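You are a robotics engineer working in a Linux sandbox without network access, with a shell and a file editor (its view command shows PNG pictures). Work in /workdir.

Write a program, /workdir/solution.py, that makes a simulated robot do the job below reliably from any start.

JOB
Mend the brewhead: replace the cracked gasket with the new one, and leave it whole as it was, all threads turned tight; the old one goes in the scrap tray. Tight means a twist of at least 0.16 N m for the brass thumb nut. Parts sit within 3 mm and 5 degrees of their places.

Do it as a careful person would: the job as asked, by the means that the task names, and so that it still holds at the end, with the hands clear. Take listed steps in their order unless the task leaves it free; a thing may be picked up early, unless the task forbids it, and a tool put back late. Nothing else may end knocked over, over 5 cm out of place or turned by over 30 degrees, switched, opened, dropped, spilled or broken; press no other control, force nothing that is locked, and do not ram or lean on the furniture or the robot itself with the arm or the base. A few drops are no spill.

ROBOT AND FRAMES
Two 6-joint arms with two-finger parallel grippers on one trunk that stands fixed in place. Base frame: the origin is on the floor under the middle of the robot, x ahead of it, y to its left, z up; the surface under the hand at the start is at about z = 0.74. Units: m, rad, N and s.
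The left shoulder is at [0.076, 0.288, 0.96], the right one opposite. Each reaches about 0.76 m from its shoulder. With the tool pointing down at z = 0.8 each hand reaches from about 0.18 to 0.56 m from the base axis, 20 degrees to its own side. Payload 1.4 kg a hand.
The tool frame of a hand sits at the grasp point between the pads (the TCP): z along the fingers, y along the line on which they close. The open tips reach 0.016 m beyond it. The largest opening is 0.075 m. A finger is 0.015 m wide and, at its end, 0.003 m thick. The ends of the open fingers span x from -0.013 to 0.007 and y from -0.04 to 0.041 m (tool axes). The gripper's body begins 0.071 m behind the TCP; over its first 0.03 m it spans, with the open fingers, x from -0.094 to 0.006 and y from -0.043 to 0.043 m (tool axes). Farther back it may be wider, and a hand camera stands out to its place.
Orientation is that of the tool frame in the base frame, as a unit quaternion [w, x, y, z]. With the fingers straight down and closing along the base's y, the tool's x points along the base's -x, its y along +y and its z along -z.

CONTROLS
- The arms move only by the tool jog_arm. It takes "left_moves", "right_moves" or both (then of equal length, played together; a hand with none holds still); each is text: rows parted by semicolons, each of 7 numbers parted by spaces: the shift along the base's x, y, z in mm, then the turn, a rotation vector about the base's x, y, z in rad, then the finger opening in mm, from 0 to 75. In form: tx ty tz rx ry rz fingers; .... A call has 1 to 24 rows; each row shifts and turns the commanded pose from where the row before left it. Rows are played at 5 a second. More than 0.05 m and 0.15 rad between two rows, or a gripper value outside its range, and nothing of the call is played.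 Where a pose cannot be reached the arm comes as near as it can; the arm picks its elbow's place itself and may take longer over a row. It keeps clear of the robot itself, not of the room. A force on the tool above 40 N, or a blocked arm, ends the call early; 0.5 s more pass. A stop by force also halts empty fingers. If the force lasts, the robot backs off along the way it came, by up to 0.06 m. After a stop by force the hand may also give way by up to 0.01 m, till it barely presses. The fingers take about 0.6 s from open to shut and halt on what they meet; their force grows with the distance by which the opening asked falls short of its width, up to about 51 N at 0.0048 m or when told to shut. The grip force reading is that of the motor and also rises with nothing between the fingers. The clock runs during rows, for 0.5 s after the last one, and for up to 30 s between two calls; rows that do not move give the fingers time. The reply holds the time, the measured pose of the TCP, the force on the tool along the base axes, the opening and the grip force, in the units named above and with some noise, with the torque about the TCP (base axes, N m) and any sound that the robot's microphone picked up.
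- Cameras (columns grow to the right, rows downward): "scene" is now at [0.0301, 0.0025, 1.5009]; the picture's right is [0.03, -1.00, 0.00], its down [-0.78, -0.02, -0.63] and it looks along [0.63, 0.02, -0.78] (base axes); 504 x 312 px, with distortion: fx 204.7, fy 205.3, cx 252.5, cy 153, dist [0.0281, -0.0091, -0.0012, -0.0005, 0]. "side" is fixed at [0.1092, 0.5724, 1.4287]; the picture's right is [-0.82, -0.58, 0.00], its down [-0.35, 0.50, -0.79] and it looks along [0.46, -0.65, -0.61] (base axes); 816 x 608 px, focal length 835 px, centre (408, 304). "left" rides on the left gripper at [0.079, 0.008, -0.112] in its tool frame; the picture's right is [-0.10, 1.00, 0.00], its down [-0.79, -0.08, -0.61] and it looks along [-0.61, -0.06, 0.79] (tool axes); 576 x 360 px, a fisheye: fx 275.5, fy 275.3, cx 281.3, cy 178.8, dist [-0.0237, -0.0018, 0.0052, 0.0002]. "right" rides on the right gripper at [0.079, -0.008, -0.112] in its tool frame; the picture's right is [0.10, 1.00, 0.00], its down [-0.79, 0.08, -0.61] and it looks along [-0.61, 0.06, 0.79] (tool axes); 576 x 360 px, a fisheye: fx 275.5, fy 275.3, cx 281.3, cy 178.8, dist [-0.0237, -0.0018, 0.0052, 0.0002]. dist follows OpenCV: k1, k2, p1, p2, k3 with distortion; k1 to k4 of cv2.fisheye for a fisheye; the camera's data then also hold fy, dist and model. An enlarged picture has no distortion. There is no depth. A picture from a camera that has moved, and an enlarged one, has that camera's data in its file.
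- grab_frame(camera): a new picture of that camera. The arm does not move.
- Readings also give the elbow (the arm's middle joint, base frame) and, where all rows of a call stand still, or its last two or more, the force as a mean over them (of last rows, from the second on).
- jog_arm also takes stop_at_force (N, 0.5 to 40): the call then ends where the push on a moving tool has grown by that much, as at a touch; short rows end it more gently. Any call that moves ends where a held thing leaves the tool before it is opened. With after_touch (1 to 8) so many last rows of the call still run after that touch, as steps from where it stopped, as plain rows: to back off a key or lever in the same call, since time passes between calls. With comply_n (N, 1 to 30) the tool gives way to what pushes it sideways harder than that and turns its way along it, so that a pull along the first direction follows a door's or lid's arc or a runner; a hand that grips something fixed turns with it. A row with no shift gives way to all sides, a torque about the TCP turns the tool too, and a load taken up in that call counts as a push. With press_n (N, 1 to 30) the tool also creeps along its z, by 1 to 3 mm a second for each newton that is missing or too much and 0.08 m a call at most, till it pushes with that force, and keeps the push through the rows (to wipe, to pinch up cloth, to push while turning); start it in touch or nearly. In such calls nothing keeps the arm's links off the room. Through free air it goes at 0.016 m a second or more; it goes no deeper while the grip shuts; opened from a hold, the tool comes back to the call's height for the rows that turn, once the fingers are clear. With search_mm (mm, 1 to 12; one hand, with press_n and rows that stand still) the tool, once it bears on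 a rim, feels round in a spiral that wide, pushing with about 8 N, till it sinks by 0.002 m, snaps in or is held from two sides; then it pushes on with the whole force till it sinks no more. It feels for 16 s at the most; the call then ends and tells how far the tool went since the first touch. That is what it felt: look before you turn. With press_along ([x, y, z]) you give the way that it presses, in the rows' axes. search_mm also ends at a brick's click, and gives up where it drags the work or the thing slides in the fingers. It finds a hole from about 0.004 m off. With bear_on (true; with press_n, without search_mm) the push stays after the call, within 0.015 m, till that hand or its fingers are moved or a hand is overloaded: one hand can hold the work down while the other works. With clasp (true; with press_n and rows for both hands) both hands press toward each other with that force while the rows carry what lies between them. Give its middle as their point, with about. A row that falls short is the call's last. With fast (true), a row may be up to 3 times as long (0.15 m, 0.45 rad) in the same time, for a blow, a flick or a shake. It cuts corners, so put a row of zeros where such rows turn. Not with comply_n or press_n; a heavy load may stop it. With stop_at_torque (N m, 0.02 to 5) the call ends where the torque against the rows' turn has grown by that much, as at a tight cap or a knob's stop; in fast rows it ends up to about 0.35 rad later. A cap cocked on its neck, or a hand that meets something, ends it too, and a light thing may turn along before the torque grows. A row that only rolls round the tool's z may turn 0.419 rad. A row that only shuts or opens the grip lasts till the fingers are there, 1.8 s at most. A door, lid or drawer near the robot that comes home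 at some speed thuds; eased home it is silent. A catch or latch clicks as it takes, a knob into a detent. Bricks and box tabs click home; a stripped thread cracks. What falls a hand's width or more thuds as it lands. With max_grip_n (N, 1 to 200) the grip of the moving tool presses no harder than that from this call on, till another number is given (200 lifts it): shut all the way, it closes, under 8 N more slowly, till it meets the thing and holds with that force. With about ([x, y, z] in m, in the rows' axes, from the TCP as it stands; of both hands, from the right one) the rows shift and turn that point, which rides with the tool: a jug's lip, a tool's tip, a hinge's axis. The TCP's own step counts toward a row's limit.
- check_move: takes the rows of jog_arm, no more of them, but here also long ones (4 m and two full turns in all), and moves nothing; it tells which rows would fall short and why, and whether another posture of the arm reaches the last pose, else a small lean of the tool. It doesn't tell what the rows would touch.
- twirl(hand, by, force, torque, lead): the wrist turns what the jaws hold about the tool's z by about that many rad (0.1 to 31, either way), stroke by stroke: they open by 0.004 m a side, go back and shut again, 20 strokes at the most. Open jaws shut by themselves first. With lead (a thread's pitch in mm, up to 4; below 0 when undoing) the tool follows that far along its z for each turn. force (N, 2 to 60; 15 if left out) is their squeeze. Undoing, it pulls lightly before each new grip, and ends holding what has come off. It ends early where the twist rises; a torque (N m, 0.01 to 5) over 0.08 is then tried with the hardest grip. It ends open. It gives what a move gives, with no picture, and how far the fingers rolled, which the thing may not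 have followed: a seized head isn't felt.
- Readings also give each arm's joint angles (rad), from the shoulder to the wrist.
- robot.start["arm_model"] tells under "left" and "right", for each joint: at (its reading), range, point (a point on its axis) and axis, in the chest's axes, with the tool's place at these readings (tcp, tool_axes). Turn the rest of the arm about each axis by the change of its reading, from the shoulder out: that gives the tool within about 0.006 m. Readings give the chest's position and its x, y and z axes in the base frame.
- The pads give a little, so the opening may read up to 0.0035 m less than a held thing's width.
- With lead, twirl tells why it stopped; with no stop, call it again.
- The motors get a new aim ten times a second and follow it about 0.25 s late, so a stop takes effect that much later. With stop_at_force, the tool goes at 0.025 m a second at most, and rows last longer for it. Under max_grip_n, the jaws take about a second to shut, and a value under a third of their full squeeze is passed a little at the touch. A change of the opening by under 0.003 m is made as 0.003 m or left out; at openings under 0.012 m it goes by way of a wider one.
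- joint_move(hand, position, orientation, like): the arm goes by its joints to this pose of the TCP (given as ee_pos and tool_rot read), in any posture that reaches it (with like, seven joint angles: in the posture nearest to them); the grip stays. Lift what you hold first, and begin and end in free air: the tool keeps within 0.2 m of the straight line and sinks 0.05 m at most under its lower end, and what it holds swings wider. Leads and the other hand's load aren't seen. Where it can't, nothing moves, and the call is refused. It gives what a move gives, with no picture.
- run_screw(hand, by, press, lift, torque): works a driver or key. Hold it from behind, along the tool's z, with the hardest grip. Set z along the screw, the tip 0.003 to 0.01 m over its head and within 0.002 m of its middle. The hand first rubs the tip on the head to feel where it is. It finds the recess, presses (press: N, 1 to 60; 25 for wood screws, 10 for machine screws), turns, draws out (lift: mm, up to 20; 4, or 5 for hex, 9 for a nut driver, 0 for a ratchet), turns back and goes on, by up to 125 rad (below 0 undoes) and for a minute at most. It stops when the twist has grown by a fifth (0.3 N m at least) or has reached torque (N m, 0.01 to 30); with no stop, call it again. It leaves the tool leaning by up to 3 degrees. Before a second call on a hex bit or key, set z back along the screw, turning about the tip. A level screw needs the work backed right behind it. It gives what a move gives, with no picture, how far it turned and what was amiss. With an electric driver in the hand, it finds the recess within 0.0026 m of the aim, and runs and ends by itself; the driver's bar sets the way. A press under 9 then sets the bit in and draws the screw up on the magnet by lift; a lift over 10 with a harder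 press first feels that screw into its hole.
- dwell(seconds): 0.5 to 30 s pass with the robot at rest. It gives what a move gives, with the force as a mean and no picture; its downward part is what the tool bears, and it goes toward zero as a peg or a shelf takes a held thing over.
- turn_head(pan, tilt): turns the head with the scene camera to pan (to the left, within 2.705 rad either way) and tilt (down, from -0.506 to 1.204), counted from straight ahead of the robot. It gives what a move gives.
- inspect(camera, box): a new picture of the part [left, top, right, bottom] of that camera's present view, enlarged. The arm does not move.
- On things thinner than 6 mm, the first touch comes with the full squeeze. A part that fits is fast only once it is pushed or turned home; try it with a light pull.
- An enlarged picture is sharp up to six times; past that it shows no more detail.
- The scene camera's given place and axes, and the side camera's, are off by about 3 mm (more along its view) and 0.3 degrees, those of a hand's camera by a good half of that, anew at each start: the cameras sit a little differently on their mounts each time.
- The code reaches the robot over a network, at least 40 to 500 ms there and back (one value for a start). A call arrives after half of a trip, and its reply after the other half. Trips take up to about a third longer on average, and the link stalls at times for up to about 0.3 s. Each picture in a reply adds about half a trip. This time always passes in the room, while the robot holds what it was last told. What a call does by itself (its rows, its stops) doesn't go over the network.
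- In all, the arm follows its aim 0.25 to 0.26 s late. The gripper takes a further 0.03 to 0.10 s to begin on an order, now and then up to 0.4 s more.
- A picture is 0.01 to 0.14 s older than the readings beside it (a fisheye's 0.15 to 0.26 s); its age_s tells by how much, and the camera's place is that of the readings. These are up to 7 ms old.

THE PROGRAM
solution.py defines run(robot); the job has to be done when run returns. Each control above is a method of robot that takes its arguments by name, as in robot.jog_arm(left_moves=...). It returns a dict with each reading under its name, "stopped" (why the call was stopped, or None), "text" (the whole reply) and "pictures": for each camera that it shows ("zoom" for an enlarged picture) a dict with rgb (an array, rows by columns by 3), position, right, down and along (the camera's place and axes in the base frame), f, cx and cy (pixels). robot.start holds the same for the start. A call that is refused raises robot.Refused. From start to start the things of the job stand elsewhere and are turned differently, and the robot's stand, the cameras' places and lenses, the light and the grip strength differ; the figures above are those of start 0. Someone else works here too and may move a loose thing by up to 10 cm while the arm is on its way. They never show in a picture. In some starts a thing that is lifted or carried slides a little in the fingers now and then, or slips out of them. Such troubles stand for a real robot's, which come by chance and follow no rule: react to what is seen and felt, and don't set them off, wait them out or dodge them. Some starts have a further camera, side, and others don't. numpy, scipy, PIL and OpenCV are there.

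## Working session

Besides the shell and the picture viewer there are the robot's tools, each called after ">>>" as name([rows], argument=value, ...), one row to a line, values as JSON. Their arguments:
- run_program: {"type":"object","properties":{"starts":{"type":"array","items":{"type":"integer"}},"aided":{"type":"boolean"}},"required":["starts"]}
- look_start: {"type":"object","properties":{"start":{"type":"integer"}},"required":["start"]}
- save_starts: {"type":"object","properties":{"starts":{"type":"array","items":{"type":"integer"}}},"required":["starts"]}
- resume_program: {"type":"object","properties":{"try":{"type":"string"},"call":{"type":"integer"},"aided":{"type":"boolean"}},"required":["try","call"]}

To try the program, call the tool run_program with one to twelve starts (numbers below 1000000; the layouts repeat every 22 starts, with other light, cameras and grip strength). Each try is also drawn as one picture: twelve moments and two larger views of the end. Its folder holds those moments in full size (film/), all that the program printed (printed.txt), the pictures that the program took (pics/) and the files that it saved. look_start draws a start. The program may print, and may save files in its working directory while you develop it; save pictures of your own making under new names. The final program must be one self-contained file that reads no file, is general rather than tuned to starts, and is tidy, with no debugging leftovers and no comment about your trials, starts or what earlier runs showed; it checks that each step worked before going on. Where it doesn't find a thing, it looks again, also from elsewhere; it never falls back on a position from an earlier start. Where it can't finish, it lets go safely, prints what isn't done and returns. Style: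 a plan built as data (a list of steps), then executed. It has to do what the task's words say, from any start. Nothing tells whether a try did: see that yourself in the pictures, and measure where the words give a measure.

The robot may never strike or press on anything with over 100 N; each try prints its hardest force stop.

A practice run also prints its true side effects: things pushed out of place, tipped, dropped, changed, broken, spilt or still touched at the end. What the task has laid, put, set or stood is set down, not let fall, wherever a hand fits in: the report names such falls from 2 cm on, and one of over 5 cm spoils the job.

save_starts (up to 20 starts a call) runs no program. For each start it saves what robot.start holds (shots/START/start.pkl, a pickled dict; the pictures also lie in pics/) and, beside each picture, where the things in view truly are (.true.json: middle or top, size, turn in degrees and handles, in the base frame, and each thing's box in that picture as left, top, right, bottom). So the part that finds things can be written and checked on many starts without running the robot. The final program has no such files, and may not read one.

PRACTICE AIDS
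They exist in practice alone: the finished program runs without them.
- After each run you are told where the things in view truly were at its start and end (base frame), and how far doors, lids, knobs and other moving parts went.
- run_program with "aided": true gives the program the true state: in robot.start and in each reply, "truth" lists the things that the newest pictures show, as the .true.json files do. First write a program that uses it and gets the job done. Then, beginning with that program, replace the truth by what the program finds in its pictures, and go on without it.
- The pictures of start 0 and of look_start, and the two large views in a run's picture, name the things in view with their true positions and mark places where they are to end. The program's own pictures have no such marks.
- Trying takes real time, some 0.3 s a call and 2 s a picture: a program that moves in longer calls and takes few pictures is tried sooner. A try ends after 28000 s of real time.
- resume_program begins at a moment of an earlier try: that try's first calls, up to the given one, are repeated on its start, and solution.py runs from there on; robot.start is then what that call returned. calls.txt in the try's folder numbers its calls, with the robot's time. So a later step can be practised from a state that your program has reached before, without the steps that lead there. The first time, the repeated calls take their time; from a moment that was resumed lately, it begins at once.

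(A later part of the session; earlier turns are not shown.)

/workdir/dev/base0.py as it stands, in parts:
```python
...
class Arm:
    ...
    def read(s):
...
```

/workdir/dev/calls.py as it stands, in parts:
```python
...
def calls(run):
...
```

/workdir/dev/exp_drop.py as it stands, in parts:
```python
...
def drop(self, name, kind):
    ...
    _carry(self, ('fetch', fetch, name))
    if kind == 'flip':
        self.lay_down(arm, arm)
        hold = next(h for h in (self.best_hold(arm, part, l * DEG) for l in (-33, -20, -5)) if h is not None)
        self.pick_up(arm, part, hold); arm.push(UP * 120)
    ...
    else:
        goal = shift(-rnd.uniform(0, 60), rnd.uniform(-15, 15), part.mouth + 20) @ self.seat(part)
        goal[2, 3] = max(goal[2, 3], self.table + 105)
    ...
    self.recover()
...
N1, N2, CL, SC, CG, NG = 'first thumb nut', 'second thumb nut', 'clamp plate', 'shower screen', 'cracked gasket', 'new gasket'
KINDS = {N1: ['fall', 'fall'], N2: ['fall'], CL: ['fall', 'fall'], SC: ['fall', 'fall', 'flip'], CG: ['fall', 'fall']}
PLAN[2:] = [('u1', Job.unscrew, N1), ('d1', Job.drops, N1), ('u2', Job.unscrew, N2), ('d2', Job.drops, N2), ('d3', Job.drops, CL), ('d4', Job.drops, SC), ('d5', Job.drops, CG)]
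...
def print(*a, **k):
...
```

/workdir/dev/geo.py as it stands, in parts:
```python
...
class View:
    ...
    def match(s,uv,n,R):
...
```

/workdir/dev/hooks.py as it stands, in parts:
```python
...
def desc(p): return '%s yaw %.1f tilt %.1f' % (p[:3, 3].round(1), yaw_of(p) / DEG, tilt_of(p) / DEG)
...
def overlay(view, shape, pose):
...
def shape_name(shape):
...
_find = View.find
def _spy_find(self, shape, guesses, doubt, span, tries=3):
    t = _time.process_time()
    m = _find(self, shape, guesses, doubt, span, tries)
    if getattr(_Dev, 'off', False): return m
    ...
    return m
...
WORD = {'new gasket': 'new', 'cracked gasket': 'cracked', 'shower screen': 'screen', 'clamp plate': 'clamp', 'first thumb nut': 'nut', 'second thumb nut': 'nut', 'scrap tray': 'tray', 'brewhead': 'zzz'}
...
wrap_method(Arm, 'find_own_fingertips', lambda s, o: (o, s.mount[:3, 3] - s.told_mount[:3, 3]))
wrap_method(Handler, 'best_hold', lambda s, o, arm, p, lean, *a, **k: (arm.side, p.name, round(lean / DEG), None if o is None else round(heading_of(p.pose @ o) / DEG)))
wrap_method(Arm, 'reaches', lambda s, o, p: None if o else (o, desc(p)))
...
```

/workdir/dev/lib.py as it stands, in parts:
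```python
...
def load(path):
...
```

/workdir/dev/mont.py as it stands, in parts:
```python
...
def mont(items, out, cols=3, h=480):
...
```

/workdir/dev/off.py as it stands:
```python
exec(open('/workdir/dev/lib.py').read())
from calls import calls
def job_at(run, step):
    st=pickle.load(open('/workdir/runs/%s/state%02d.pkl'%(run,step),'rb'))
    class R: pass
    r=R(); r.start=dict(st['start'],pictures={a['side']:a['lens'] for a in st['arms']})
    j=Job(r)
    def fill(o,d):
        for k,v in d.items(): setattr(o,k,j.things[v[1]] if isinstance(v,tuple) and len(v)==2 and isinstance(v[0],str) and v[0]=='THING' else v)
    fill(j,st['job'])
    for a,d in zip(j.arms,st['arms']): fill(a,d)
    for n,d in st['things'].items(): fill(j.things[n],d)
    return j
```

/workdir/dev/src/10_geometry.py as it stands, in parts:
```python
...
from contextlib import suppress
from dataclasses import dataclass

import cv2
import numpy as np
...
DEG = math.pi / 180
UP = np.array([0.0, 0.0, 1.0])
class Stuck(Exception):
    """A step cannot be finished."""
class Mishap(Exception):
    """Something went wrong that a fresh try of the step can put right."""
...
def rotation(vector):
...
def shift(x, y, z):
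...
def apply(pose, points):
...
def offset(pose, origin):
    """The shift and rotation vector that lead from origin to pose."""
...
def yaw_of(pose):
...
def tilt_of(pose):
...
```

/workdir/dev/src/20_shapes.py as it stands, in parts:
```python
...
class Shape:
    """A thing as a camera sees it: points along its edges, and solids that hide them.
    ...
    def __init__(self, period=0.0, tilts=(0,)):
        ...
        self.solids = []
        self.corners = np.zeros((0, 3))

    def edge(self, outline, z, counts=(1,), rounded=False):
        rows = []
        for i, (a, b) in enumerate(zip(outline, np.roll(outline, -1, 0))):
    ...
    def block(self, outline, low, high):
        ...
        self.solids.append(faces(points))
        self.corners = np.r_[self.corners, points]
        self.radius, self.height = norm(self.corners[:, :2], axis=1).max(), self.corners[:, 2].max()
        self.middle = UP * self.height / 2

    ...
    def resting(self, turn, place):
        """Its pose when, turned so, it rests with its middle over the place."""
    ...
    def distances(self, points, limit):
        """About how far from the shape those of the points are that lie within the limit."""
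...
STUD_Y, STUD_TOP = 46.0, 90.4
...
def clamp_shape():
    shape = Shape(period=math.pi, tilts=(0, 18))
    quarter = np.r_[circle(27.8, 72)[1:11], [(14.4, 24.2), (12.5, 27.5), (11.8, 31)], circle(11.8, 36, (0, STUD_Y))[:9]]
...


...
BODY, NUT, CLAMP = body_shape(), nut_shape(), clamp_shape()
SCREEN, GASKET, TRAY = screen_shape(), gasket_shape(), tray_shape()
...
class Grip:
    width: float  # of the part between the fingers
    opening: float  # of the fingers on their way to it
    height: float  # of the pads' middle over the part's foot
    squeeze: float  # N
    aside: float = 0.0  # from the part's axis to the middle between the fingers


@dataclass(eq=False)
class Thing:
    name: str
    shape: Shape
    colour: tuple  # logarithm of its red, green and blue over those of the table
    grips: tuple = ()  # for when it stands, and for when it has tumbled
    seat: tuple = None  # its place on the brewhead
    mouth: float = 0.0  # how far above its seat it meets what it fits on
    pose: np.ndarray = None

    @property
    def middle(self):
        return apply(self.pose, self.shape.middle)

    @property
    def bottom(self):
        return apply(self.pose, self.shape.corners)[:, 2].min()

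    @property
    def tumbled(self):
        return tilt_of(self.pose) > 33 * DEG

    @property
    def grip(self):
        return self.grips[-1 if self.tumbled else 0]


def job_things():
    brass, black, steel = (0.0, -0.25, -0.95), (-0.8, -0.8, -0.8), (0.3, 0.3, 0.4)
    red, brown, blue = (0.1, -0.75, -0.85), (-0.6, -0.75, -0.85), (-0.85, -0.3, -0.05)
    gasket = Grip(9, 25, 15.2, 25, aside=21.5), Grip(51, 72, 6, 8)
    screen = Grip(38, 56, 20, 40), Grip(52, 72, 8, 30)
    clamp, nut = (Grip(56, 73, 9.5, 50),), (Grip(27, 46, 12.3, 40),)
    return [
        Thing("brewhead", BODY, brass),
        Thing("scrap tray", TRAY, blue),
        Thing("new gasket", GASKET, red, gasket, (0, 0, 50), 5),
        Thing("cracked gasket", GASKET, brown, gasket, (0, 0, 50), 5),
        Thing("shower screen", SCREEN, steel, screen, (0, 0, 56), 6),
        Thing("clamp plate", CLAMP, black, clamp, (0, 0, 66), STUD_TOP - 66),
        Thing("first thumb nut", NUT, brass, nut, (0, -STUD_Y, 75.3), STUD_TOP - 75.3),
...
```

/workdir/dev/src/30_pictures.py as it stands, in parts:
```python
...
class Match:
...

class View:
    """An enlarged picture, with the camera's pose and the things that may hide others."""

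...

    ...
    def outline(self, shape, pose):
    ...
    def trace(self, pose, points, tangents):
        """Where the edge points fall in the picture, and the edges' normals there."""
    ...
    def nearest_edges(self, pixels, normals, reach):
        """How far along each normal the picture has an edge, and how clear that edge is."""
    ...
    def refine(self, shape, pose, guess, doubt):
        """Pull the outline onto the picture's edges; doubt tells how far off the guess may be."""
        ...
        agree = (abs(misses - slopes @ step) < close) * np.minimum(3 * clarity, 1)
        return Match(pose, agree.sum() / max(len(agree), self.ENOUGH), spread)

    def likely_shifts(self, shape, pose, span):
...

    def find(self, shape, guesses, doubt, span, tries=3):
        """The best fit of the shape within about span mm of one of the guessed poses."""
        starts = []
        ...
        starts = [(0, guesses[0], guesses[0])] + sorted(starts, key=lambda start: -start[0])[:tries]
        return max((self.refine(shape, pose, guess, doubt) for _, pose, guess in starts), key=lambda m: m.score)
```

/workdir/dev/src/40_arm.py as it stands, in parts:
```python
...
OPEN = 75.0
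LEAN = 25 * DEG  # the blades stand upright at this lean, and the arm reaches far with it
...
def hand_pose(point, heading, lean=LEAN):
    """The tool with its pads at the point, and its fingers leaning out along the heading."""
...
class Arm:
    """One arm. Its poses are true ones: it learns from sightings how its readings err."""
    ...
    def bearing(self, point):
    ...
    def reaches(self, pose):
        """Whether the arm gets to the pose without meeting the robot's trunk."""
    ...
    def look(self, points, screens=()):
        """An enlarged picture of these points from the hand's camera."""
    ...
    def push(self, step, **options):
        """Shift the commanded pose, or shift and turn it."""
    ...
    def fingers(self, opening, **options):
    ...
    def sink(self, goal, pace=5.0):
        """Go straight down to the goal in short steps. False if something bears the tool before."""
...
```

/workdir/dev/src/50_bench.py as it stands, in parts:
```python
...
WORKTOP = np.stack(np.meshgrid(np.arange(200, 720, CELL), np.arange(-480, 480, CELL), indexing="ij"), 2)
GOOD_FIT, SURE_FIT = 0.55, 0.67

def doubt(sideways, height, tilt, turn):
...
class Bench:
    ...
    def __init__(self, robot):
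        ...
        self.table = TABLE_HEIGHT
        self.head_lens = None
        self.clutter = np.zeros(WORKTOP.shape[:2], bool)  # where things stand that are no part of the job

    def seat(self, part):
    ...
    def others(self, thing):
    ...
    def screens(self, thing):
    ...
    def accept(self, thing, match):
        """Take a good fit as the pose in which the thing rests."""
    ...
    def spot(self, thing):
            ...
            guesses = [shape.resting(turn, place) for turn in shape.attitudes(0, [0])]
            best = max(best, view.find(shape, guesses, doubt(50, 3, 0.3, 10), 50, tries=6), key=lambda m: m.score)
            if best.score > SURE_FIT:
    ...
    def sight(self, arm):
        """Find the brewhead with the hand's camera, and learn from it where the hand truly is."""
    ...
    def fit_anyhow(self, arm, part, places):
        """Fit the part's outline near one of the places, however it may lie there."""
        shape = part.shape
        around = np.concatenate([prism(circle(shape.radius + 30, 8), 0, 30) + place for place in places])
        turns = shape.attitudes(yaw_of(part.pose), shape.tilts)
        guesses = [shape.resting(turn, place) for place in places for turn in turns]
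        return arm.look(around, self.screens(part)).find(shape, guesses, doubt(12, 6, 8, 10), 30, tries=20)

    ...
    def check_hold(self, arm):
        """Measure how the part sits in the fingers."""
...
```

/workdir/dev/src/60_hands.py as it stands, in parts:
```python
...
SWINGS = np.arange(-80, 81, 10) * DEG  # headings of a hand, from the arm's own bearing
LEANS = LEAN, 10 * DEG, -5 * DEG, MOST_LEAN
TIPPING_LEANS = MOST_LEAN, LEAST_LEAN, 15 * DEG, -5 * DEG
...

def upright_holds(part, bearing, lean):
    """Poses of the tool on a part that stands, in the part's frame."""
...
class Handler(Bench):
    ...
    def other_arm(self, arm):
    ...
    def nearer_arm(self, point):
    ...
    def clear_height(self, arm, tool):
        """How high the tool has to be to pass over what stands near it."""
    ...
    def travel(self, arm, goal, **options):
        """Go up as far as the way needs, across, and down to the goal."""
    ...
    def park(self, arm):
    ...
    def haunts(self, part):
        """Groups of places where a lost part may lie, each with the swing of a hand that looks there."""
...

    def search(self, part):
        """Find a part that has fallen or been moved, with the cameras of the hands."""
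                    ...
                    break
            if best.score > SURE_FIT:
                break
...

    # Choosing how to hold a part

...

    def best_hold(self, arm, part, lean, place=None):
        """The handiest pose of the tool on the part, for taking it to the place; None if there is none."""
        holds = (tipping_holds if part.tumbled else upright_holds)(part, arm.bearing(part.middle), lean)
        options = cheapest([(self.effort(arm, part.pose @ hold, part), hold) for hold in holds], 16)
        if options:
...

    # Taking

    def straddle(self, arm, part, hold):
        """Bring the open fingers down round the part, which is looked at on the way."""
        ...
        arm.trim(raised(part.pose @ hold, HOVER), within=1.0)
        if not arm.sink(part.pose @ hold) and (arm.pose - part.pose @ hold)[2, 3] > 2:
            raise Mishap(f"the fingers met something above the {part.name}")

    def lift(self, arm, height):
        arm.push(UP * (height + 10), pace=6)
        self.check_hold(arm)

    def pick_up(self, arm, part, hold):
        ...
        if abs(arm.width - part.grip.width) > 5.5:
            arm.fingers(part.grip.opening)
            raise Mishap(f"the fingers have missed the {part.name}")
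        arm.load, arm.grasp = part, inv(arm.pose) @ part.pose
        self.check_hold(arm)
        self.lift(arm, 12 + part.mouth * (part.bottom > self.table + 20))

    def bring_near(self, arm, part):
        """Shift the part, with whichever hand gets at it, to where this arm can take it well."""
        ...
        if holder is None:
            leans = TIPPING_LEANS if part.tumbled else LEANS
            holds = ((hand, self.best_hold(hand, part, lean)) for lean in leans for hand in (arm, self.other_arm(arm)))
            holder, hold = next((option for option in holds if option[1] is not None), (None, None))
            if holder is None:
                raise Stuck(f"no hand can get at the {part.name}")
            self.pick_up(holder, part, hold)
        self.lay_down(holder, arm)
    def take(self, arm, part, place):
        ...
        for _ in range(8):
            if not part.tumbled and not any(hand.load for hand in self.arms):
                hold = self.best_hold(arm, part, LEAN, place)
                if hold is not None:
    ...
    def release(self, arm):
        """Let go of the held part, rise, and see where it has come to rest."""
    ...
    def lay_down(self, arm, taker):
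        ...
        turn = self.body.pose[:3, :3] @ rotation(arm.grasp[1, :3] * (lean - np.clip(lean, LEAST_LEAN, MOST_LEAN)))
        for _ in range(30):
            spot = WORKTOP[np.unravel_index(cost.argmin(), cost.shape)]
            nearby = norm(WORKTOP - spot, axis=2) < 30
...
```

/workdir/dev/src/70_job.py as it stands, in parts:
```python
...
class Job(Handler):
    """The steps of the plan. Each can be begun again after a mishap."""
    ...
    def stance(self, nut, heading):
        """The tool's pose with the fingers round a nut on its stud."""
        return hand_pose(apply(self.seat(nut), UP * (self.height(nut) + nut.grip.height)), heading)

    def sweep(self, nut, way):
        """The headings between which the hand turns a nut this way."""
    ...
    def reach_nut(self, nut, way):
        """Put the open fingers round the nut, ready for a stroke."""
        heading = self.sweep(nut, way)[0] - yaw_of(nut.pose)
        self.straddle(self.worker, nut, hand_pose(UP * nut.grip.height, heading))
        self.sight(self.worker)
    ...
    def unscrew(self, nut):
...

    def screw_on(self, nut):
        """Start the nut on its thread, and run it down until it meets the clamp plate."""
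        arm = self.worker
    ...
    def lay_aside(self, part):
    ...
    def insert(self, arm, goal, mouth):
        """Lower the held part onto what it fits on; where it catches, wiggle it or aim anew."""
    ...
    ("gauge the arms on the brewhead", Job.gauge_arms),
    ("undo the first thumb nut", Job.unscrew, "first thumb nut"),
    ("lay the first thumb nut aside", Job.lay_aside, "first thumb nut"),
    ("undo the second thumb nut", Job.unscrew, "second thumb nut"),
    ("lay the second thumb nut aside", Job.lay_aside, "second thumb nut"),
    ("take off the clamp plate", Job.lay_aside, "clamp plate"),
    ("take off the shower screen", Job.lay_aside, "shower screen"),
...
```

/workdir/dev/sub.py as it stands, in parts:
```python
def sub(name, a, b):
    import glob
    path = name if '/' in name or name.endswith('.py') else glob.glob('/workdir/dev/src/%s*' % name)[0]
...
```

```bash
cd /workdir/dev; cat > any2.py <<'E'
exec(open('/workdir/dev/lib.py').read())
out=pickle.load(open('any1.pkl','rb'))
def core(shape):
    r=shape.radius; g=np.mgrid[-r:r:2.5,-r:r:2.5,1:shape.height:2.5].reshape(3,-1).T
    gaps=np.min([(g@p[:,:3].T+p[:,3]).max(1) for p in shape.solids],axis=0); return g[gaps<0]
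C={n:core(globals()[n]) for n in ('NUT','CLAMP','SCREEN','GASKET')}
def agree(v,px,nr):
    close=max(1,.33*v.per_mm); m,c=v.nearest_edges(px,nr,3); return (abs(m)<close)*np.minimum(3*c,1)
rows=[]
for f,body,ms in out:
    v,d=load(f); shape=globals()[d['shape']]; seen=[]
    dx,dy=cv2.Sobel(v.image,-1,1,0)/8,cv2.Sobel(v.image,-1,0,1)/8
    J=cv2.GaussianBlur(np.dstack([(dx*dx).sum(2),(dx*dy).sum(2),(dy*dy).sum(2)]),(0,0),2)
    for pose,s,e in sorted(ms,key=lambda m:-m[1]):
        if s<.5 or any(norm(pose[:3,3]-q[:3,3])<2 and pose[:3,2]@q[:3,2]>.995 for q in seen): continue
        seen.append(pose)
        px,nr=v.trace(pose,*v.outline(shape,pose)); a=agree(v,px,nr)
        ch=np.mean([agree(v,px+k*nr,nr) for k in (-8,-6,-4,4,6,8)])
        j=cv2.remap(J,px[None].astype(np.float32),None,cv2.INTER_LINEAR)[0]
        al=(nr[:,0]**2*j[:,0]+2*nr[:,0]*nr[:,1]*j[:,1]+nr[:,1]**2*j[:,2])/(j[:,0]+j[:,2]+1e-9)
        P=apply(pose,C[d['shape']]); ov=sum(len(sh.distances(apply(inv(p),P),0)) for sh,p in v.screens[1:])/len(P)
        n=max(len(a),70)
        rows.append((f,d['shape'],pose,s,e,tilt_of(pose)/DEG,ch,(a*(al>.7)).sum()/n,(a*(al>.8)).sum()/n,ov,len(seen)))
pickle.dump(rows,open('any2.pkl','wb'))
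for sh in C:
    T=[r for r in rows if r[1]==sh and 0<=r[4]<3.5 and r[10]==1]; F=[r for r in rows if r[1]==sh and r[4]>12]
    print(sh,len(T),len(F))
    for nm,R in (('T',T),('F',F),('F free',[r for r in F if r[9]<.12])):
        if R: print('  ',nm,len(R),*['%s %s'%(k,np.percentile([r[i] for r in R],[0,10,50,90,100]).round(2)) for k,i in (('s',3),('ch',6),('a7',7),('a8',8),('ov',9))])
E
time python3 any2.py
```

```text
NUT 14 413
   T 14 s [0.86 0.87 0.95 1.   1.  ] ch [0.06 0.07 0.08 0.12 0.15] a7 [0.76 0.83 0.92 0.98 0.99] a8 [0.66 0.76 0.88 0.98 0.99] ov [0.   0.   1.01 1.03 1.03]
   F 413 s [0.5  0.57 0.64 0.73 0.86] ch [0.02 0.41 0.47 0.54 0.61] a7 [0.1  0.19 0.28 0.44 0.67] a8 [0.07 0.16 0.26 0.43 0.65] ov [0.   0.   0.17 0.62 0.85]
   F free 169 s [0.5  0.54 0.61 0.71 0.77] ch [0.02 0.4  0.45 0.49 0.55] a7 [0.12 0.24 0.31 0.49 0.67] a8 [0.12 0.22 0.29 0.48 0.65] ov [0.   0.   0.   0.09 0.12]
CLAMP 7 0
   T 7 s [0.7  0.7  0.81 0.89 0.93] ch [0.01 0.02 0.06 0.08 0.1 ] a7 [0.68 0.68 0.8  0.89 0.92] a8 [0.66 0.67 0.78 0.88 0.92] ov [0. 0. 0. 0. 0.]
SCREEN 6 111
   T 6 s [0.68 0.79 0.93 0.96 0.98] ch [0.12 0.13 0.16 0.28 0.3 ] a7 [0.69 0.8  0.92 0.95 0.98] a8 [0.69 0.79 0.92 0.95 0.98] ov [0.   0.   0.   0.2  0.21]
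   F 111 s [0.5  0.52 0.59 0.71 0.77] ch [0.11 0.12 0.15 0.18 0.22] a7 [0.41 0.47 0.54 0.67 0.76] a8 [0.36 0.45 0.52 0.65 0.74] ov [0.16 0.26 0.44 0.54 0.76]
GASKET 2 4
   T 2 s [0.88 0.89 0.92 0.95 0.96] ch [0.06 0.07 0.09 0.11 0.12] a7 [0.84 0.85 0.88 0.92 0.93] a8 [0.79 0.8  0.84 0.87 0.88] ov [0. 0. 0. 0. 0.]
   F 4 s [0.53 0.54 0.61 0.67 0.68] ch [0.12 0.12 0.13 0.21 0.24] a7 [0.47 0.48 0.57 0.63 0.63] a8 [0.46 0.47 0.55 0.6  0.61] ov [0. 0. 0. 0. 0.]
   F free 4 s [0.53 0.54 0.61 0.67 0.68] ch [0.12 0.12 0.13 0.21 0.24] a7 [0.47 0.48 0.57 0.63 0.63] a8 [0.46 0.47 0.55 0.6  0.61] ov [0. 0. 0. 0. 0.]
real	0m6.775s
user	0m6.830s
sys	0m0.123s
```

```bash
cd /workdir/dev; cat > any3.py <<'E'
exec(open('/workdir/dev/lib.py').read())
import collections
R=collections.defaultdict(list)
for f in sorted(glob.glob('/workdir/runs/013_start*/f*.pkl')):
    v,d=load(f)
    if d['score']<.55: continue
    shape=globals()[d['shape']]; pose=d['pose']; px,nr=v.trace(pose,*v.outline(shape,pose))
    if len(px)<5: continue
    close=max(1,.33*v.per_mm); m,c=v.nearest_edges(np.r_[px+6*nr,px-6*nr],np.r_[nr,nr],3); ch=((abs(m)<close)*np.minimum(3*c,1)).mean()
    R[d['shape'],v.camera[2,3]>1300].append((d['score'],ch,d['score']-max(0,ch-.2)))
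for k,r in R.items(): print(k,len(r),*[np.percentile(x,[0,5,50,95,100]).round(2) for x in np.array(r).T])
E
python3 any3.py
python3 - <<'E'
import pickle,glob,numpy as np,sys
sys.path.insert(0,'/workdir/dev')
from calls import calls
for run in sorted(glob.glob('/workdir/runs/013_start*')):
    C=list(calls(run.split('/')[-1])); o=[]; z=None
    for n,name,kw,r in C:
        if name=='jog_arm':
            side='left' if 'left_moves' in kw else 'right'; rows=np.array([[float(x) for x in w.split()] for w in kw[side+'_moves'].split(';')])
            if rows[-1,6]==0 and (abs(rows[:,:2])<1e-3).all() and 4<rows[0,2]<=6.001: o.append('%.0f/%.0f(%.0fN)'%((r[side+'_ee_pos'][2]-prev[side+'_ee_pos'][2])*1000,rows[:,2].sum(),r[side+'_force'][2]))
        if 'left_ee_pos' in r: prev=r
    print(run[-7:],*o)
E
```

```text
('BODY', np.True_) 6 [0.68 0.68 0.71 0.72 0.73] [0.18 0.18 0.2  0.25 0.25] [0.64 0.65 0.69 0.72 0.72]
('GASKET', np.True_) 6 [0.96 0.96 0.98 0.98 0.98] [0.06 0.07 0.09 0.12 0.12] [0.96 0.96 0.98 0.98 0.98]
('TRAY', np.True_) 6 [0.72 0.72 0.82 0.83 0.83] [0.09 0.09 0.12 0.16 0.17] [0.72 0.72 0.82 0.83 0.83]
('BODY', np.False_) 346 [0.59 0.75 0.87 0.93 0.96] [0.03 0.06 0.1  0.16 0.2 ] [0.59 0.75 0.87 0.93 0.96]
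('NUT', np.False_) 597 [0.67 0.81 0.89 0.96 1.  ] [0.01 0.09 0.15 0.23 0.28] [0.67 0.81 0.88 0.96 1.  ]
('CLAMP', np.False_) 71 [0.75 0.77 0.82 0.89 0.91] [0.02 0.02 0.07 0.12 0.14] [0.75 0.77 0.82 0.89 0.91]
('SCREEN', np.False_) 115 [0.67 0.78 0.9  0.96 0.98] [0.1  0.12 0.25 0.3  0.31] [0.64 0.75 0.85 0.95 0.98]
('GASKET', np.False_) 242 [0.73 0.81 0.93 0.99 1.  ] [0.03 0.04 0.07 0.12 0.14] [0.73 0.81 0.93 0.99 1.  ]
('TRAY', np.False_) 6 [0.79 0.8  0.88 0.92 0.92] [0.2  0.2  0.21 0.25 0.25] [0.74 0.75 0.86 0.92 0.92]
_start1 18/18(-1N) 18/18(-3N) 36/46(-2N) 18/28(-2N) 17/27(-1N) 15/22(-2N) 13/22(-1N) 15/22(-2N) 15/22(-3N) 16/22(-1N) 16/22(-1N) 16/22(-1N) 17/22(-2N) 15/22(-1N)
start11 24/18(-1N) 20/18(-1N) 35/46(-0N) 18/28(-2N) 18/27(-2N) 17/22(-1N) 11/22(-2N) 16/22(-1N) 17/22(-1N) 16/22(-1N) 16/22(-2N)
_start2 20/18(0N) 16/18(-2N) 38/46(-1N) 17/28(-1N) 19/27(-1N) 15/22(-1N) 14/22(-1N) 16/22(-0N) 16/22(-2N) 14/22(-2N) 15/22(-1N) 16/22(-2N)
_start7 20/18(-1N) 15/18(-2N) 35/46(-1N) 17/28(-2N) 18/27(-1N) 14/22(-1N) 12/22(-1N) 16/22(-2N) 16/22(-1N) 16/22(-1N) 15/22(-1N) 17/22(-2N) 15/28(-2N) 16/22(-3N) 16/22(-2N) 16/22(-1N) 15/22(-1N)
_start8 19/18(-1N) 14/18(-1N) 37/46(-1N) 16/28(-2N) 18/27(-1N) 15/22(-1N) 14/22(-1N) 15/22(-2N) 17/22(-3N) 15/22(-1N) 15/22(-2N) 13/22(-1N) 17/22(-3N) 18/22(-4N) 15/22(-1N)
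_start9 17/18(-2N) 19/18(-1N) 39/46(-2N) 17/28(-2N) 16/27(-1N) 16/22(-3N) 14/22(-0N) 16/22(-1N) 16/22(-2N) 17/22(-1N) 16/22(-2N) 15/22(-1N) 15/22(-2N) 16/22(-2N) 17/22(-2N) 15/22(-2N)
```

```bash
cd /workdir/dev; rm -rf src_014; cp -r src src_014; cat > ed1.py <<'E'
from sub import sub
# shapes
sub('20','''        self.corners = np.zeros((0, 3))

''','''        self.corners = np.zeros((0, 3))
        self.core = np.zeros((0, 3))  # points well inside it

''')
sub('20','''        self.corners = np.r_[self.corners, points]
''','''        self.corners = np.r_[self.corners, points]
        self.core = np.r_[self.core, (points + points.mean(0)) / 2]
''')
sub('20','Shape(period=math.pi, tilts=(0, 18))','Shape(period=math.pi, tilts=(0, 18, 40))')
sub('20','''    opening: float  # of the fingers on their way to it
''','')
sub('20','''    aside: float = 0.0  # from the part's axis to the middle between the fingers
''','''    aside: float = 0.0  # from the part's axis to the middle between the fingers

    @property
    def opening(self):
        return self.width + 18
''')
sub('20','''    grips: tuple = ()  # for when it stands, and for when it has tumbled
''','''    grips: tuple = ()  # the usual one first; the last one serves when it has tumbled
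''')
sub('20','''    pose: np.ndarray = None

''','''    pose: np.ndarray = None
    grip: Grip = None  # the one in use

    def __post_init__(self):
        self.grip = next(iter(self.grips), None)

''')
sub('20','''        return tilt_of(self.pose) > 33 * DEG

    @property
    def grip(self):
        return self.grips[-1 if self.tumbled else 0]
''','''        return self.shape is not CLAMP and tilt_of(self.pose) > 33 * DEG
''')
sub('20','''    gasket = Grip(9, 25, 15.2, 25, aside=21.5), Grip(51, 72, 6, 8)
    screen = Grip(38, 56, 20, 40), Grip(52, 72, 8, 30)
    clamp, nut = (Grip(56, 73, 9.5, 50),), (Grip(27, 46, 12.3, 40),)
''','''    gasket = Grip(8, 15.2, 25, aside=21.5), Grip(51, 9.5, 8)
    screen = Grip(38, 20, 40), Grip(52, 9.5, 30)
    clamp = Grip(55, 9.5, 50), Grip(7, 9.5, 50, aside=24)
    nut = (Grip(27.5, 12.3, 40),)
''')
# pictures
sub('30','''        return Match(pose, agree.sum() / max(len(agree), self.ENOUGH), spread)
''','''        misses, clarity = np.hstack([self.nearest_edges(pixels + aside * normals, normals, 3) for aside in (6, -6)])
        by_chance = np.mean((abs(misses) < close) * np.minimum(3 * clarity, 1))
        return Match(pose, agree.sum() / max(len(agree), self.ENOUGH) - max(0.0, by_chance - 0.22), spread)
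''')
sub('30','''    def find(self, shape, guesses, doubt, span, tries=3):
''','''    def find(self, shape, guesses, doubt, span, tries=3, possible=lambda pose: True):
''')
sub('30','''        return max((self.refine(shape, pose, guess, doubt) for _, pose, guess in starts), key=lambda m: m.score)
''','''        matches = [self.refine(shape, pose, guess, doubt) for _, pose, guess in starts]
        return best_of(Match(guesses[0]), *(match for match in matches if possible(match.pose)))
''')
sub('30','''class View:
''','''def best_of(*matches):
    return max(matches, key=lambda match: match.score)


class View:
''')
sub('50','''max(best, view.find(shape, guesses, doubt(50, 3, 0.3, 10), 50, tries=6), key=lambda m: m.score)''','''best_of(best, view.find(shape, guesses, doubt(50, 3, 0.3, 10), 50, tries=6))''')
sub('50','''        shape = part.shape
        around = np.concatenate''','''        shape, screens = part.shape, self.screens(part)

        def has_room(pose):
            inside = [other.distances(apply(inv(place) @ pose, shape.core), 0) for other, place in screens]
            return len(np.concatenate(inside)) < 0.12 * len(shape.core)

        around = np.concatenate''')
sub('50','''arm.look(around, self.screens(part)).find(shape, guesses, doubt(12, 6, 8, 10), 30, tries=20)''','''arm.look(around, screens).find(shape, guesses, doubt(12, 6, 8, 10), 30, tries=40, possible=has_room)''')
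E
python3 ed1.py; sed -i 's/def _spy_find(self, shape, guesses, doubt, span, tries=3):/def _spy_find(self, shape, guesses, doubt, span, tries=3, **k):/; s/m = _find(self, shape, guesses, doubt, span, tries)/m = _find(self, shape, guesses, doubt, span, tries, **k)/' hooks.py
cat > any4.py <<'E'
exec(open('/workdir/dev/lib.py').read())
out=pickle.load(open('any1.pkl','rb')); WORD={'NUT':'nut','CLAMP':'clamp','SCREEN':'screen','GASKET':'gasket'}; last=None
for f,body,ms in out:
    v,d=load(f); shape=globals()[d['shape']]; fix=shift(550,130,740)@inv(body)
    room=lambda pose: sum(len(o.distances(apply(inv(p)@pose,shape.core),0)) for o,p in v.screens[1:])<.12*len(shape.core)
    m=v.find(shape,d['guesses'],d['doubt'],d['span'],40,room)
    T=[np.array(t['centre'])*1000 for t in d['truth'] if WORD[d['shape']] in t['name'] and 'centre' in t]
    e=min([norm(apply(fix@m.pose,shape.middle)-t) for t in T],default=-1); r=f.split('/')[-2]
    if r!=last: print('\n',r,end=' '); last=r
    if m.score>.52 or max(x[1] for x in ms)>.85: print('%s%s:%.2f/e%.0f'%(f.split('/')[-1][2:5],d['shape'][0],m.score,e),end=' ')
E
time python3 any4.py
```

```text
 013_start11 369G:0.96/e1 
 013_start8 352G:0.88/e1 
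 013_start9 623S:0.52/e223 633S:0.98/e2 
 014_start22 128N:0.52/e-1 154N:0.39/e-1 178N:0.46/e-1 215N:0.44/e-1 241N:0.56/e-1 251N:0.89/e-1 385N:0.37/e165 423C:0.93/e-1 495C:0.86/e3 
 014_start25 128N:0.49/e46 152N:0.44/e45 187N:0.86/e1 226N:0.99/e1 313N:0.56/e163 340N:0.55/e164 403C:0.70/e2 440C:0.77/e1 585S:0.48/e23 
 014_start27 139N:0.50/e44 167N:0.58/e68 202N:1.00/e1 322N:0.58/e91 331N:0.54/e91 367C:0.93/e2 403C:0.81/e1 
 014_start28 128N:0.52/e48 153N:0.51/e46 188N:0.89/e2 224N:1.00/e1 311N:0.54/e165 324N:0.63/e162 333N:0.52/e162 372C:0.70/e0 400S:0.44/e38 480S:0.94/e2 619S:0.68/e1 667S:0.94/e1 724G:0.68/e174 
 014_start32 126N:0.71/e37 152N:0.49/e41 178N:0.95/e0 308N:0.72/e131 396C:0.86/e1 431C:0.78/e-1 
real	3m16.634s
user	3m15.311s
sys	0m0.380s
```

```bash
cd /workdir/dev; cat > any5.py <<'E'
exec(open('/workdir/dev/lib.py').read())
for r,n in (('25','585'),('28','400')):
    f=glob.glob('/workdir/runs/014_start%s/f0%s_*SCREEN.pkl'%(r,n))[0]; v,d=load(f)
    print([(shape_name(o),round(len(o.distances(apply(inv(p)@d['pose'],SCREEN.core),0))/len(SCREEN.core),2)) for o,p in v.screens[1:]])
fs=[]
for r,n in (('32','126'),('32','308'),('28','324')):
    f=glob.glob('/workdir/runs/014_start%s/f0%s_*NUT.pkl'%(r,n))[0]; v,d=load(f); shape=NUT
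    room=lambda pose: sum(len(o.distances(apply(inv(p)@pose,shape.core),0)) for o,p in v.screens[1:])<.12*len(shape.core)
    m=v.find(shape,d['guesses'],d['doubt'],d['span'],40,room); print(desc(m.pose),m.score)
    fs.append('/tmp/o%s.png'%n); cv2.imwrite(fs[-1],overlay(v,shape,m.pose)[...,::-1])
os.system('python3 /workdir/dev/mont.py 3 380 '+' '.join(fs))
E
python3 any5.py; ls /workdir/pics/m.png /workdir/dev/pics/m.png
```

```text
[('BODY', 0.0), ('TRAY', 0.0), ('GASKET', 0.0), ('GASKET', 0.0), ('CLAMP', 0.0), ('NUT', 0.0), ('NUT', 0.24)]
[('BODY', 0.0), ('TRAY', 0.0), ('GASKET', 0.0), ('GASKET', 0.0), ('CLAMP', 0.0), ('NUT', 0.0), ('NUT', 0.33)]
[559.5 187.8 841.2] yaw -24.8 tilt 41.8 0.7079353
[561.2 189.3 839.4] yaw 0.1 tilt 41.8 0.71681416
[530.2 134.3 824.2] yaw -0.9 tilt 40.1 0.627521828263998
/workdir/pics/m.pngls: cannot access '/workdir/dev/pics/m.png': No such file or directory
```

View /workdir/pics/m.png

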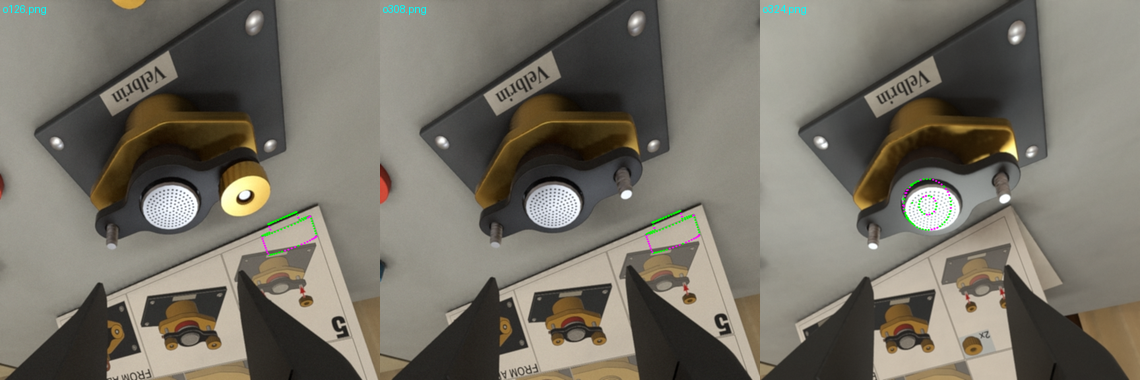

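```bash
cd /workdir/dev; cat > ed2.py <<'E'
from sub import sub
s=open('src/60_hands.py').read()
a=s.index('    def search(self, part):'); b=s.index('    # Choosing how to hold a part')
sub('60',s[a:b],'''    def look_for(self, part, places, swing):
        """Fit the part near one of the places, as the nearer hand sees them from this side."""
        point = np.mean(places, axis=0) + UP * 70
        arm = self.nearer_arm(point)
        self.park(self.other_arm(arm))
        for lean in LEANS:
            outlook = hand_pose(point, arm.bearing(point) + swing, lean)
            outlook[2, 3] = max(outlook[2, 3], self.clear_height(arm, outlook) + 10)
            if arm.reaches(outlook):
                self.travel(arm, outlook)
                arm.fingers(OPEN)
                self.sight(arm)
                return self.fit_anyhow(arm, part, places)
        return Match(part.pose)

    def search(self, part):
        """Find a part that has fallen or been moved. A doubtful fit has to hold from a second side."""
        middle = part.shape.middle
        for places, swing in self.haunts(part):
            match = self.look_for(part, places, swing)
            sure = match.score > CLEAR_FIT
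            for side in sorted((swing - 45 * DEG, swing + 45 * DEG), key=abs):
                if match.score > GOOD_FIT and not sure:
                    point = apply(match.pose, middle)
                    second = self.look_for(part, [point - middle], side)
                    agrees = norm(apply(second.pose, middle) - point) < 6
                    if second.score > (GOOD_FIT if agrees else CLEAR_FIT):
                        match, sure = best_of(match, second), True
            if sure:
                return self.accept(part, match)
        raise Stuck(f"the {part.name} is nowhere to be seen")

''')
sub('50','GOOD_FIT, SURE_FIT = 0.55, 0.67','GOOD_FIT, FINE_FIT, CLEAR_FIT = 0.55, 0.67, 0.84')
sub('50','best.score > SURE_FIT','best.score > FINE_FIT')
sub('50','''        self.head_lens = None
''','''        self.head_lens = None
        self.misses = []  # poses of the tool in which it has failed to take a part
''')
sub('60','''    def best_hold(self, arm, part, lean, place=None):
        """The handiest pose of the tool on the part, for taking it to the place; None if there is none."""
        holds = (tipping_holds if part.tumbled else upright_holds)(part, arm.bearing(part.middle), lean)
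''','''    def best_hold(self, arm, part, grip, lean, place=None):
        """The handiest pose of the tool on the part, for taking it to the place; None if there is none."""
        part.grip = grip
        holds = (tipping_holds if part.tumbled else upright_holds)(part, arm.bearing(part.middle), lean)
        holds = [hold for hold in holds if not any(alike(part.pose @ hold, miss) for miss in self.misses)]
''')
sub('60','''def upright_holds(''','''def alike(one, other):
    step = offset(one, other)
    return norm(step[:3]) < 8 and norm(step[3:]) < 12 * DEG


def upright_holds(''')
sub('60','''    # Taking

''','''    def any_hold(self, arm, part):
        """A hand that gets at the part, this one if it can, and its pose on the part."""
        grips, leans = (part.grips[-1:], TIPPING_LEANS) if part.tumbled else (part.grips, LEANS)
        if len(self.misses) % 2:
            grips = grips[::-1]
        for grip, lean, hand in product(grips, leans, (arm, self.other_arm(arm))):
            hold = self.best_hold(hand, part, grip, lean)
            if hold is not None:
                return hand, hold
        if self.misses:
            self.misses.clear()
            raise Mishap(f"every hold on the {part.name} has failed once")
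        raise Stuck(f"no hand can get at the {part.name}")

    # Taking

''')
sub('10','''from dataclasses import dataclass
''','''from dataclasses import dataclass
from itertools import product
''')
sub('60','''            leans = TIPPING_LEANS if part.tumbled else LEANS
            holds = ((hand, self.best_hold(hand, part, lean)) for lean in leans for hand in (arm, self.other_arm(arm)))
            holder, hold = next((option for option in holds if option[1] is not None), (None, None))
            if holder is None:
                raise Stuck(f"no hand can get at the {part.name}")
''','''            holder, hold = self.any_hold(arm, part)
''')
sub('60','self.best_hold(arm, part, LEAN, place)','self.best_hold(arm, part, part.grips[0], LEAN, place)')
sub('60','''            if not part.tumbled and not any(hand.load for hand in self.arms):''','''            if not (part.tumbled or self.misses or any(hand.load for hand in self.arms)):''')
sub('60','''        if not arm.sink(part.pose @ hold) and (arm.pose - part.pose @ hold)[2, 3] > 2:
''','''        arm.sink(part.pose @ hold)
        if (arm.pose - part.pose @ hold)[2, 3] > 2 + 12 * min(tilt_of(part.pose), 0.25):
            self.misses.append(part.pose @ hold)
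''')
sub('60','''        arm.push(UP * (height + 10), pace=6)
        self.check_hold(arm)
''','''        """Raise the held part, and let go of it if it does not come along."""
        part, before = arm.load, arm.pose
        with suppress(Mishap):
            arm.push(UP * (height + 10), pace=6)
        if arm.stopped or (arm.pose - before)[2, 3] < height / 2:
            self.release(arm)
            raise Mishap(f"the {part.name} has not come up with the hand")
        self.check_hold(arm)
''')
sub('60','''            arm.fingers(part.grip.opening)
            raise Mishap(f"the fingers have missed the {part.name}")
''','''            arm.fingers(part.grip.opening)
            self.misses.append(part.pose @ hold)
            raise Mishap(f"the fingers have missed the {part.name}")
''')
sub('60','''        self.lift(arm, 12 + part.mouth * (part.bottom > self.table + 20))
''','''        self.lift(arm, 12 + part.mouth * (part.bottom > self.table + 20))
        self.misses.clear()
''')
sub('70','''    def screw_on(self, nut):
''','''    def take_off(self, nut):
        self.unscrew(nut)
        self.lay_aside(nut)

    def screw_on(self, nut):
''')
sub('70','''    ("undo the first thumb nut", Job.unscrew, "first thumb nut"),
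    ("lay the first thumb nut aside", Job.lay_aside, "first thumb nut"),
    ("undo the second thumb nut", Job.unscrew, "second thumb nut"),
    ("lay the second thumb nut aside", Job.lay_aside, "second thumb nut"),
''','''    ("take off the first thumb nut", Job.take_off, "first thumb nut"),
    ("take off the second thumb nut", Job.take_off, "second thumb nut"),
''')
sub('hooks.py','lambda s, o, arm, p, lean, *a, **k: (arm.side, p.name, round','lambda s, o, arm, p, g, lean, *a, **k: (arm.side, p.name, g.width, round')
sub('exp_drop.py','self.best_hold(arm, part, l * DEG)','self.best_hold(arm, part, part.grips[0], l * DEG)')
E
python3 ed2.py
cat > acc.py <<'E'
exec(open('/workdir/dev/off.py').read())
j=job_at('013_start1',2); Arm.reaches=lambda s,p:True; Job.park=lambda s,a:None
for t in j.things.values():
    if t.seat: t.pose=None
rng=np.random.default_rng(0)
for name,tilt in (('first thumb nut',0),('first thumb nut',90),('clamp plate',0),('shower screen',180)):
    p=j.things[name]; print(name,tilt)
    for x in (700,660,620,580,540,500,470,260,220,180):
        row=''
        for y in (-330,-190,-100,-40,20,50,80,130,180,210,240,300,450):
            q=np.array([x,y,0.])+j.body.pose[:3,3]-(550,130,0); q[2]+=6.8*(abs(x-550)<50 and abs(y-130)<85)+4*(abs(x-550)<50 and abs(y+190)<60)
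            p.pose=p.shape.resting(rotation(UP*rng.uniform(0,6.3))@rotation((tilt*DEG,0,0)),q)
            if any(len(o.shape.distances(apply(inv(o.pose)@p.pose,p.shape.core),0)) for o in j.others(p)): row+=' '; continue
            try: j.any_hold(j.arms[0],p); row+='.'
            except Stuck: row+='X'
        print('  ',x,row)
    p.pose=None
E
time python3 acc.py | pr -4 -t -w 100
```

```text
first thumb nut 0	 first thumb nut 90	  clamp plate 0		   shower screen 180
   700 .XXXXXXX.....	    700 XXXXXXXXXXXX.	     700 ..XXXXX.XX...	      700 .XXXXXXX.....
   660 ...XX........	    660 XXXXXXXXXX.X.	     660 ...XXXX..X...	      660 ...XX........
   620 .............	    620 XX.XXXXX.XX..	     620 . ...	   ...	      620 .............
   580 ......X X....	    580 XXXXXXX X....	     580 .  .	  . ..	      580 ......X .....
   540 ......X X....	    540 ...XX.X X....	     540 .. . .	    ..	      540 ....... .....
   500 . ...	 ...	    500 . ...	  ...	     500 .  .	    ..	      500 . ...	    ...
   470 .............	    470 .............	     470 ......	   ...	      470 .............
   260 .............	    260 .............	     260 .............	      260 .............
   220 .............	    220 .............	     220 .............	      220 .............
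   180 .............	    180 ...........X.	     180 .............	      180 .............
real	0m10.748s
user	0m10.477s
sys	0m0.083s
```

```bash
cd /workdir/dev; cat > ed3.py <<'E'
from sub import sub
sub('20','''    grips: tuple = ()  # the usual one first; the last one serves when it has tumbled
''','''    grips: tuple = ()  # the usual one, and one that serves after a fall
''')
sub('20','''    nut = (Grip(27.5, 12.3, 40),)
''','''    nut = Grip(27.5, 12.3, 40), Grip(17, 8.5, 40, by_faces=True)
''')
sub('20','''between the fingers

    @property
''','''between the fingers
    by_faces: bool = False  # the fingers close along the part's axis

    @property
''')
sub('60','''    """Poses of the tool on a tumbled part, from which a change of the lean tips it toward its foot."""
    point, axis, headings = apply(part.pose, UP * part.grip.height), part.pose[:3, 2], bearing + SWINGS
    point[2] = max(point[2], part.bottom + 11.5)
    if axis[2] > -0.9:
        headings = [math.atan2(side * axis[1], side * axis[0]) for side in (1, -1) if side * lean < 20 * DEG]
    return [inv(part.pose) @ hand_pose(point, heading, lean) for heading in headings]
''','''    """Poses of the tool on a tumbled part, from which a change of the lean tips it toward its foot.

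    Held by its faces, it can only be moved.
    """
    point, axis, swings = apply(part.pose, UP * part.grip.height), part.pose[:3, 2], SWINGS
    point[2] = max(point[2], part.bottom + 11.5)
    along = math.atan2(axis[1], axis[0]) - bearing
    if part.grip.by_faces:
        swings = [along + side * math.pi / 2 for side in (1, -1) if abs(axis[2]) < 0.3]
    elif axis[2] > -0.9:
        swings = [along + math.pi] + [along] * (lean < 20 * DEG)
    return [inv(part.pose) @ hand_pose(point, bearing + swing, lean) for swing in swings]
''')
E
python3 ed3.py; grep -n "grips" src/*.py
```

```text
src/20_shapes.py:216:    grips: tuple = ()  # the usual one, and one that serves after a fall
src/20_shapes.py:223:        self.grip = next(iter(self.grips), None)
src/60_hands.py:179:        grips, leans = (part.grips[-1:], TIPPING_LEANS) if part.tumbled else (part.grips, LEANS)
src/60_hands.py:181:            grips = grips[::-1]
src/60_hands.py:182:        for grip, lean, hand in product(grips, leans, (arm, self.other_arm(arm))):
src/60_hands.py:244:                hold = self.best_hold(arm, part, part.grips[0], LEAN, place)
```

```bash
cd /workdir/dev; cat > ed4.py <<'E'
from sub import sub
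s=open('src/20_shapes.py').read()
a=s.index('@dataclass(eq=False)')
open('src/20_shapes.py','w').write(s[:a]+'''@dataclass(eq=False)
class Thing:
    name: str
    shape: Shape
    colour: tuple  # logarithm of its red, green and blue over those of the table
    seat: tuple = None  # its place on the brewhead
    mouth: float = 0.0  # how far above its seat it meets what it fits on
    grips: tuple = ()  # for when it stands, the usual one first
    rescues: tuple = ()  # grips for when it has tumbled
    grip: Grip = None  # the one in use
    pose: np.ndarray = None

    @property
    def middle(self):
        return apply(self.pose, self.shape.middle)

    @property
    def bottom(self):
        return apply(self.pose, self.shape.corners)[:, 2].min()

    @property
    def tumbled(self):
        return bool(self.rescues) and tilt_of(self.pose) > 33 * DEG


NUT_RIM, NUT_FACES = Grip(27.5, 12.3, 40), Grip(17, 8.5, 40, by_faces=True)
CLAMP_WAIST, CLAMP_WALL = Grip(55, 9.5, 50), Grip(7, 9.5, 50, aside=24)
SCREEN_DOME, SCREEN_FLANGE = Grip(38, 20, 40), Grip(52, 8.5, 30)
GASKET_WALL, GASKET_RIM = Grip(8, 15.2, 25, aside=21.5), Grip(51, 8, 8)


def job_things():
    brass, black, steel = (0.0, -0.25, -0.95), (-0.8, -0.8, -0.8), (0.3, 0.3, 0.4)
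    red, brown, blue = (0.1, -0.75, -0.85), (-0.6, -0.75, -0.85), (-0.85, -0.3, -0.05)
    gasket = (0, 0, 50), 5, (GASKET_WALL, GASKET_RIM), (GASKET_RIM,)
    nut = STUD_TOP - 75.3, (NUT_RIM,), (NUT_RIM, NUT_FACES), NUT_RIM
    return [
        Thing("brewhead", BODY, brass),
        Thing("scrap tray", TRAY, blue),
        Thing("new gasket", GASKET, red, *gasket),
        Thing("cracked gasket", GASKET, brown, *gasket),
        Thing("shower screen", SCREEN, steel, (0, 0, 56), 6, (SCREEN_DOME,), (SCREEN_FLANGE,)),
        Thing("clamp plate", CLAMP, black, (0, 0, 66), STUD_TOP - 66, (CLAMP_WAIST, CLAMP_WALL)),
        Thing("first thumb nut", NUT, brass, (0, -STUD_Y, 75.3), *nut),
        Thing("second thumb nut", NUT, brass, (0, STUD_Y, 75.3), *nut),
    ]


''')
sub('60','(part.grips[-1:], TIPPING_LEANS)','(part.rescues, TIPPING_LEANS)')
sub('60','''        for _ in range(30):
            spot =''','''        if part.grip.by_faces:
            turn = part.pose[:3, :3]
        for _ in range(30):
            spot =''')
s=open('src/70_job.py').read().replace('nut.grip.','NUT_RIM.'); open('src/70_job.py','w').write(s)
sub('70','''        heading = self.sweep(nut, way)[0] - yaw_of(nut.pose)
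''','''        nut.grip, heading = NUT_RIM, self.sweep(nut, way)[0] - yaw_of(nut.pose)
''')
sub('60','''        swings = [along + math.pi] + [along] * (lean < 20 * DEG)
''','''        sides = (math.pi, 0) if lean < 20 * DEG else (math.pi,)
        swings = [along + side + askew * DEG for side in sides for askew in (0, -12, 12)]
''')
E
python3 ed4.py; sed -i "s/(('first thumb nut',0),('first thumb nut',90),('clamp plate',0),('shower screen',180))/(('first thumb nut',90),('first thumb nut',180),('new gasket',0),('shower screen',120))/" acc.py; python3 acc.py | pr -4 -t -w 100
```

```text
first thumb nut 90	 first thumb nut 180	  new gasket 0		   shower screen 120
   700 XXXXXXXXX....	    700 .XXXXXXX.....	     700 ..XXXXXX.....	      700 XXXXXXXXXXXXX
   660 ..XXXXXXX...X	    660 ...XX........	     660 ...X.........	      660 XXXXXXXX.X.X.
   620 .....XXX.....	    620 .......X.....	     620 . ...	   ...	      620 ...XXX.X.....
   580 ..X..XX X....	    580 ......X .....	     580 . ..... .....	      580 .....XX XX...
   540 ......X X....	    540 ......X X....	     540 ......	  ....	      540 ....X.   X...
   500 . ...	 ...	    500 . ...	  ...	     500 . ...	   ...	      500 . ....X......
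   470 .............	    470 .............	     470 .............	      470 .............
   260 .............	    260 .............	     260 .............	      260 .............
   220 .............	    220 .............	     220 .............	      220 .............
   180 .............	    180 .............	     180 .............	      180 .............
```

```bash
cd /workdir/dev; python3 - <<'E'
from sub import sub
sub('exp_drop.py',"shift(-rnd.uniform(0, 60), rnd.uniform(-15, 15), part.mouth + 20)","shift(*((-rnd.uniform(10, 60), rnd.uniform(-15, 15)) if kind == 'fall' else (-rnd.uniform(0, 6), rnd.uniform(-2, 2))), part.mouth + rnd.uniform(8, 20))")
sub('exp_drop.py',"KINDS = {N1: ['fall', 'fall'], N2: ['fall'], CL: ['fall', 'fall'], SC: ['fall', 'fall', 'flip'], CG: ['fall', 'fall']}","KINDS = {N1: ['over', 'fall'], N2: ['over'], CL: ['over', 'fall'], SC: ['over', 'fall'], CG: ['over', 'fall']}")
E
python3 build.py exp_drop.py
```

```text
1696 lines
```

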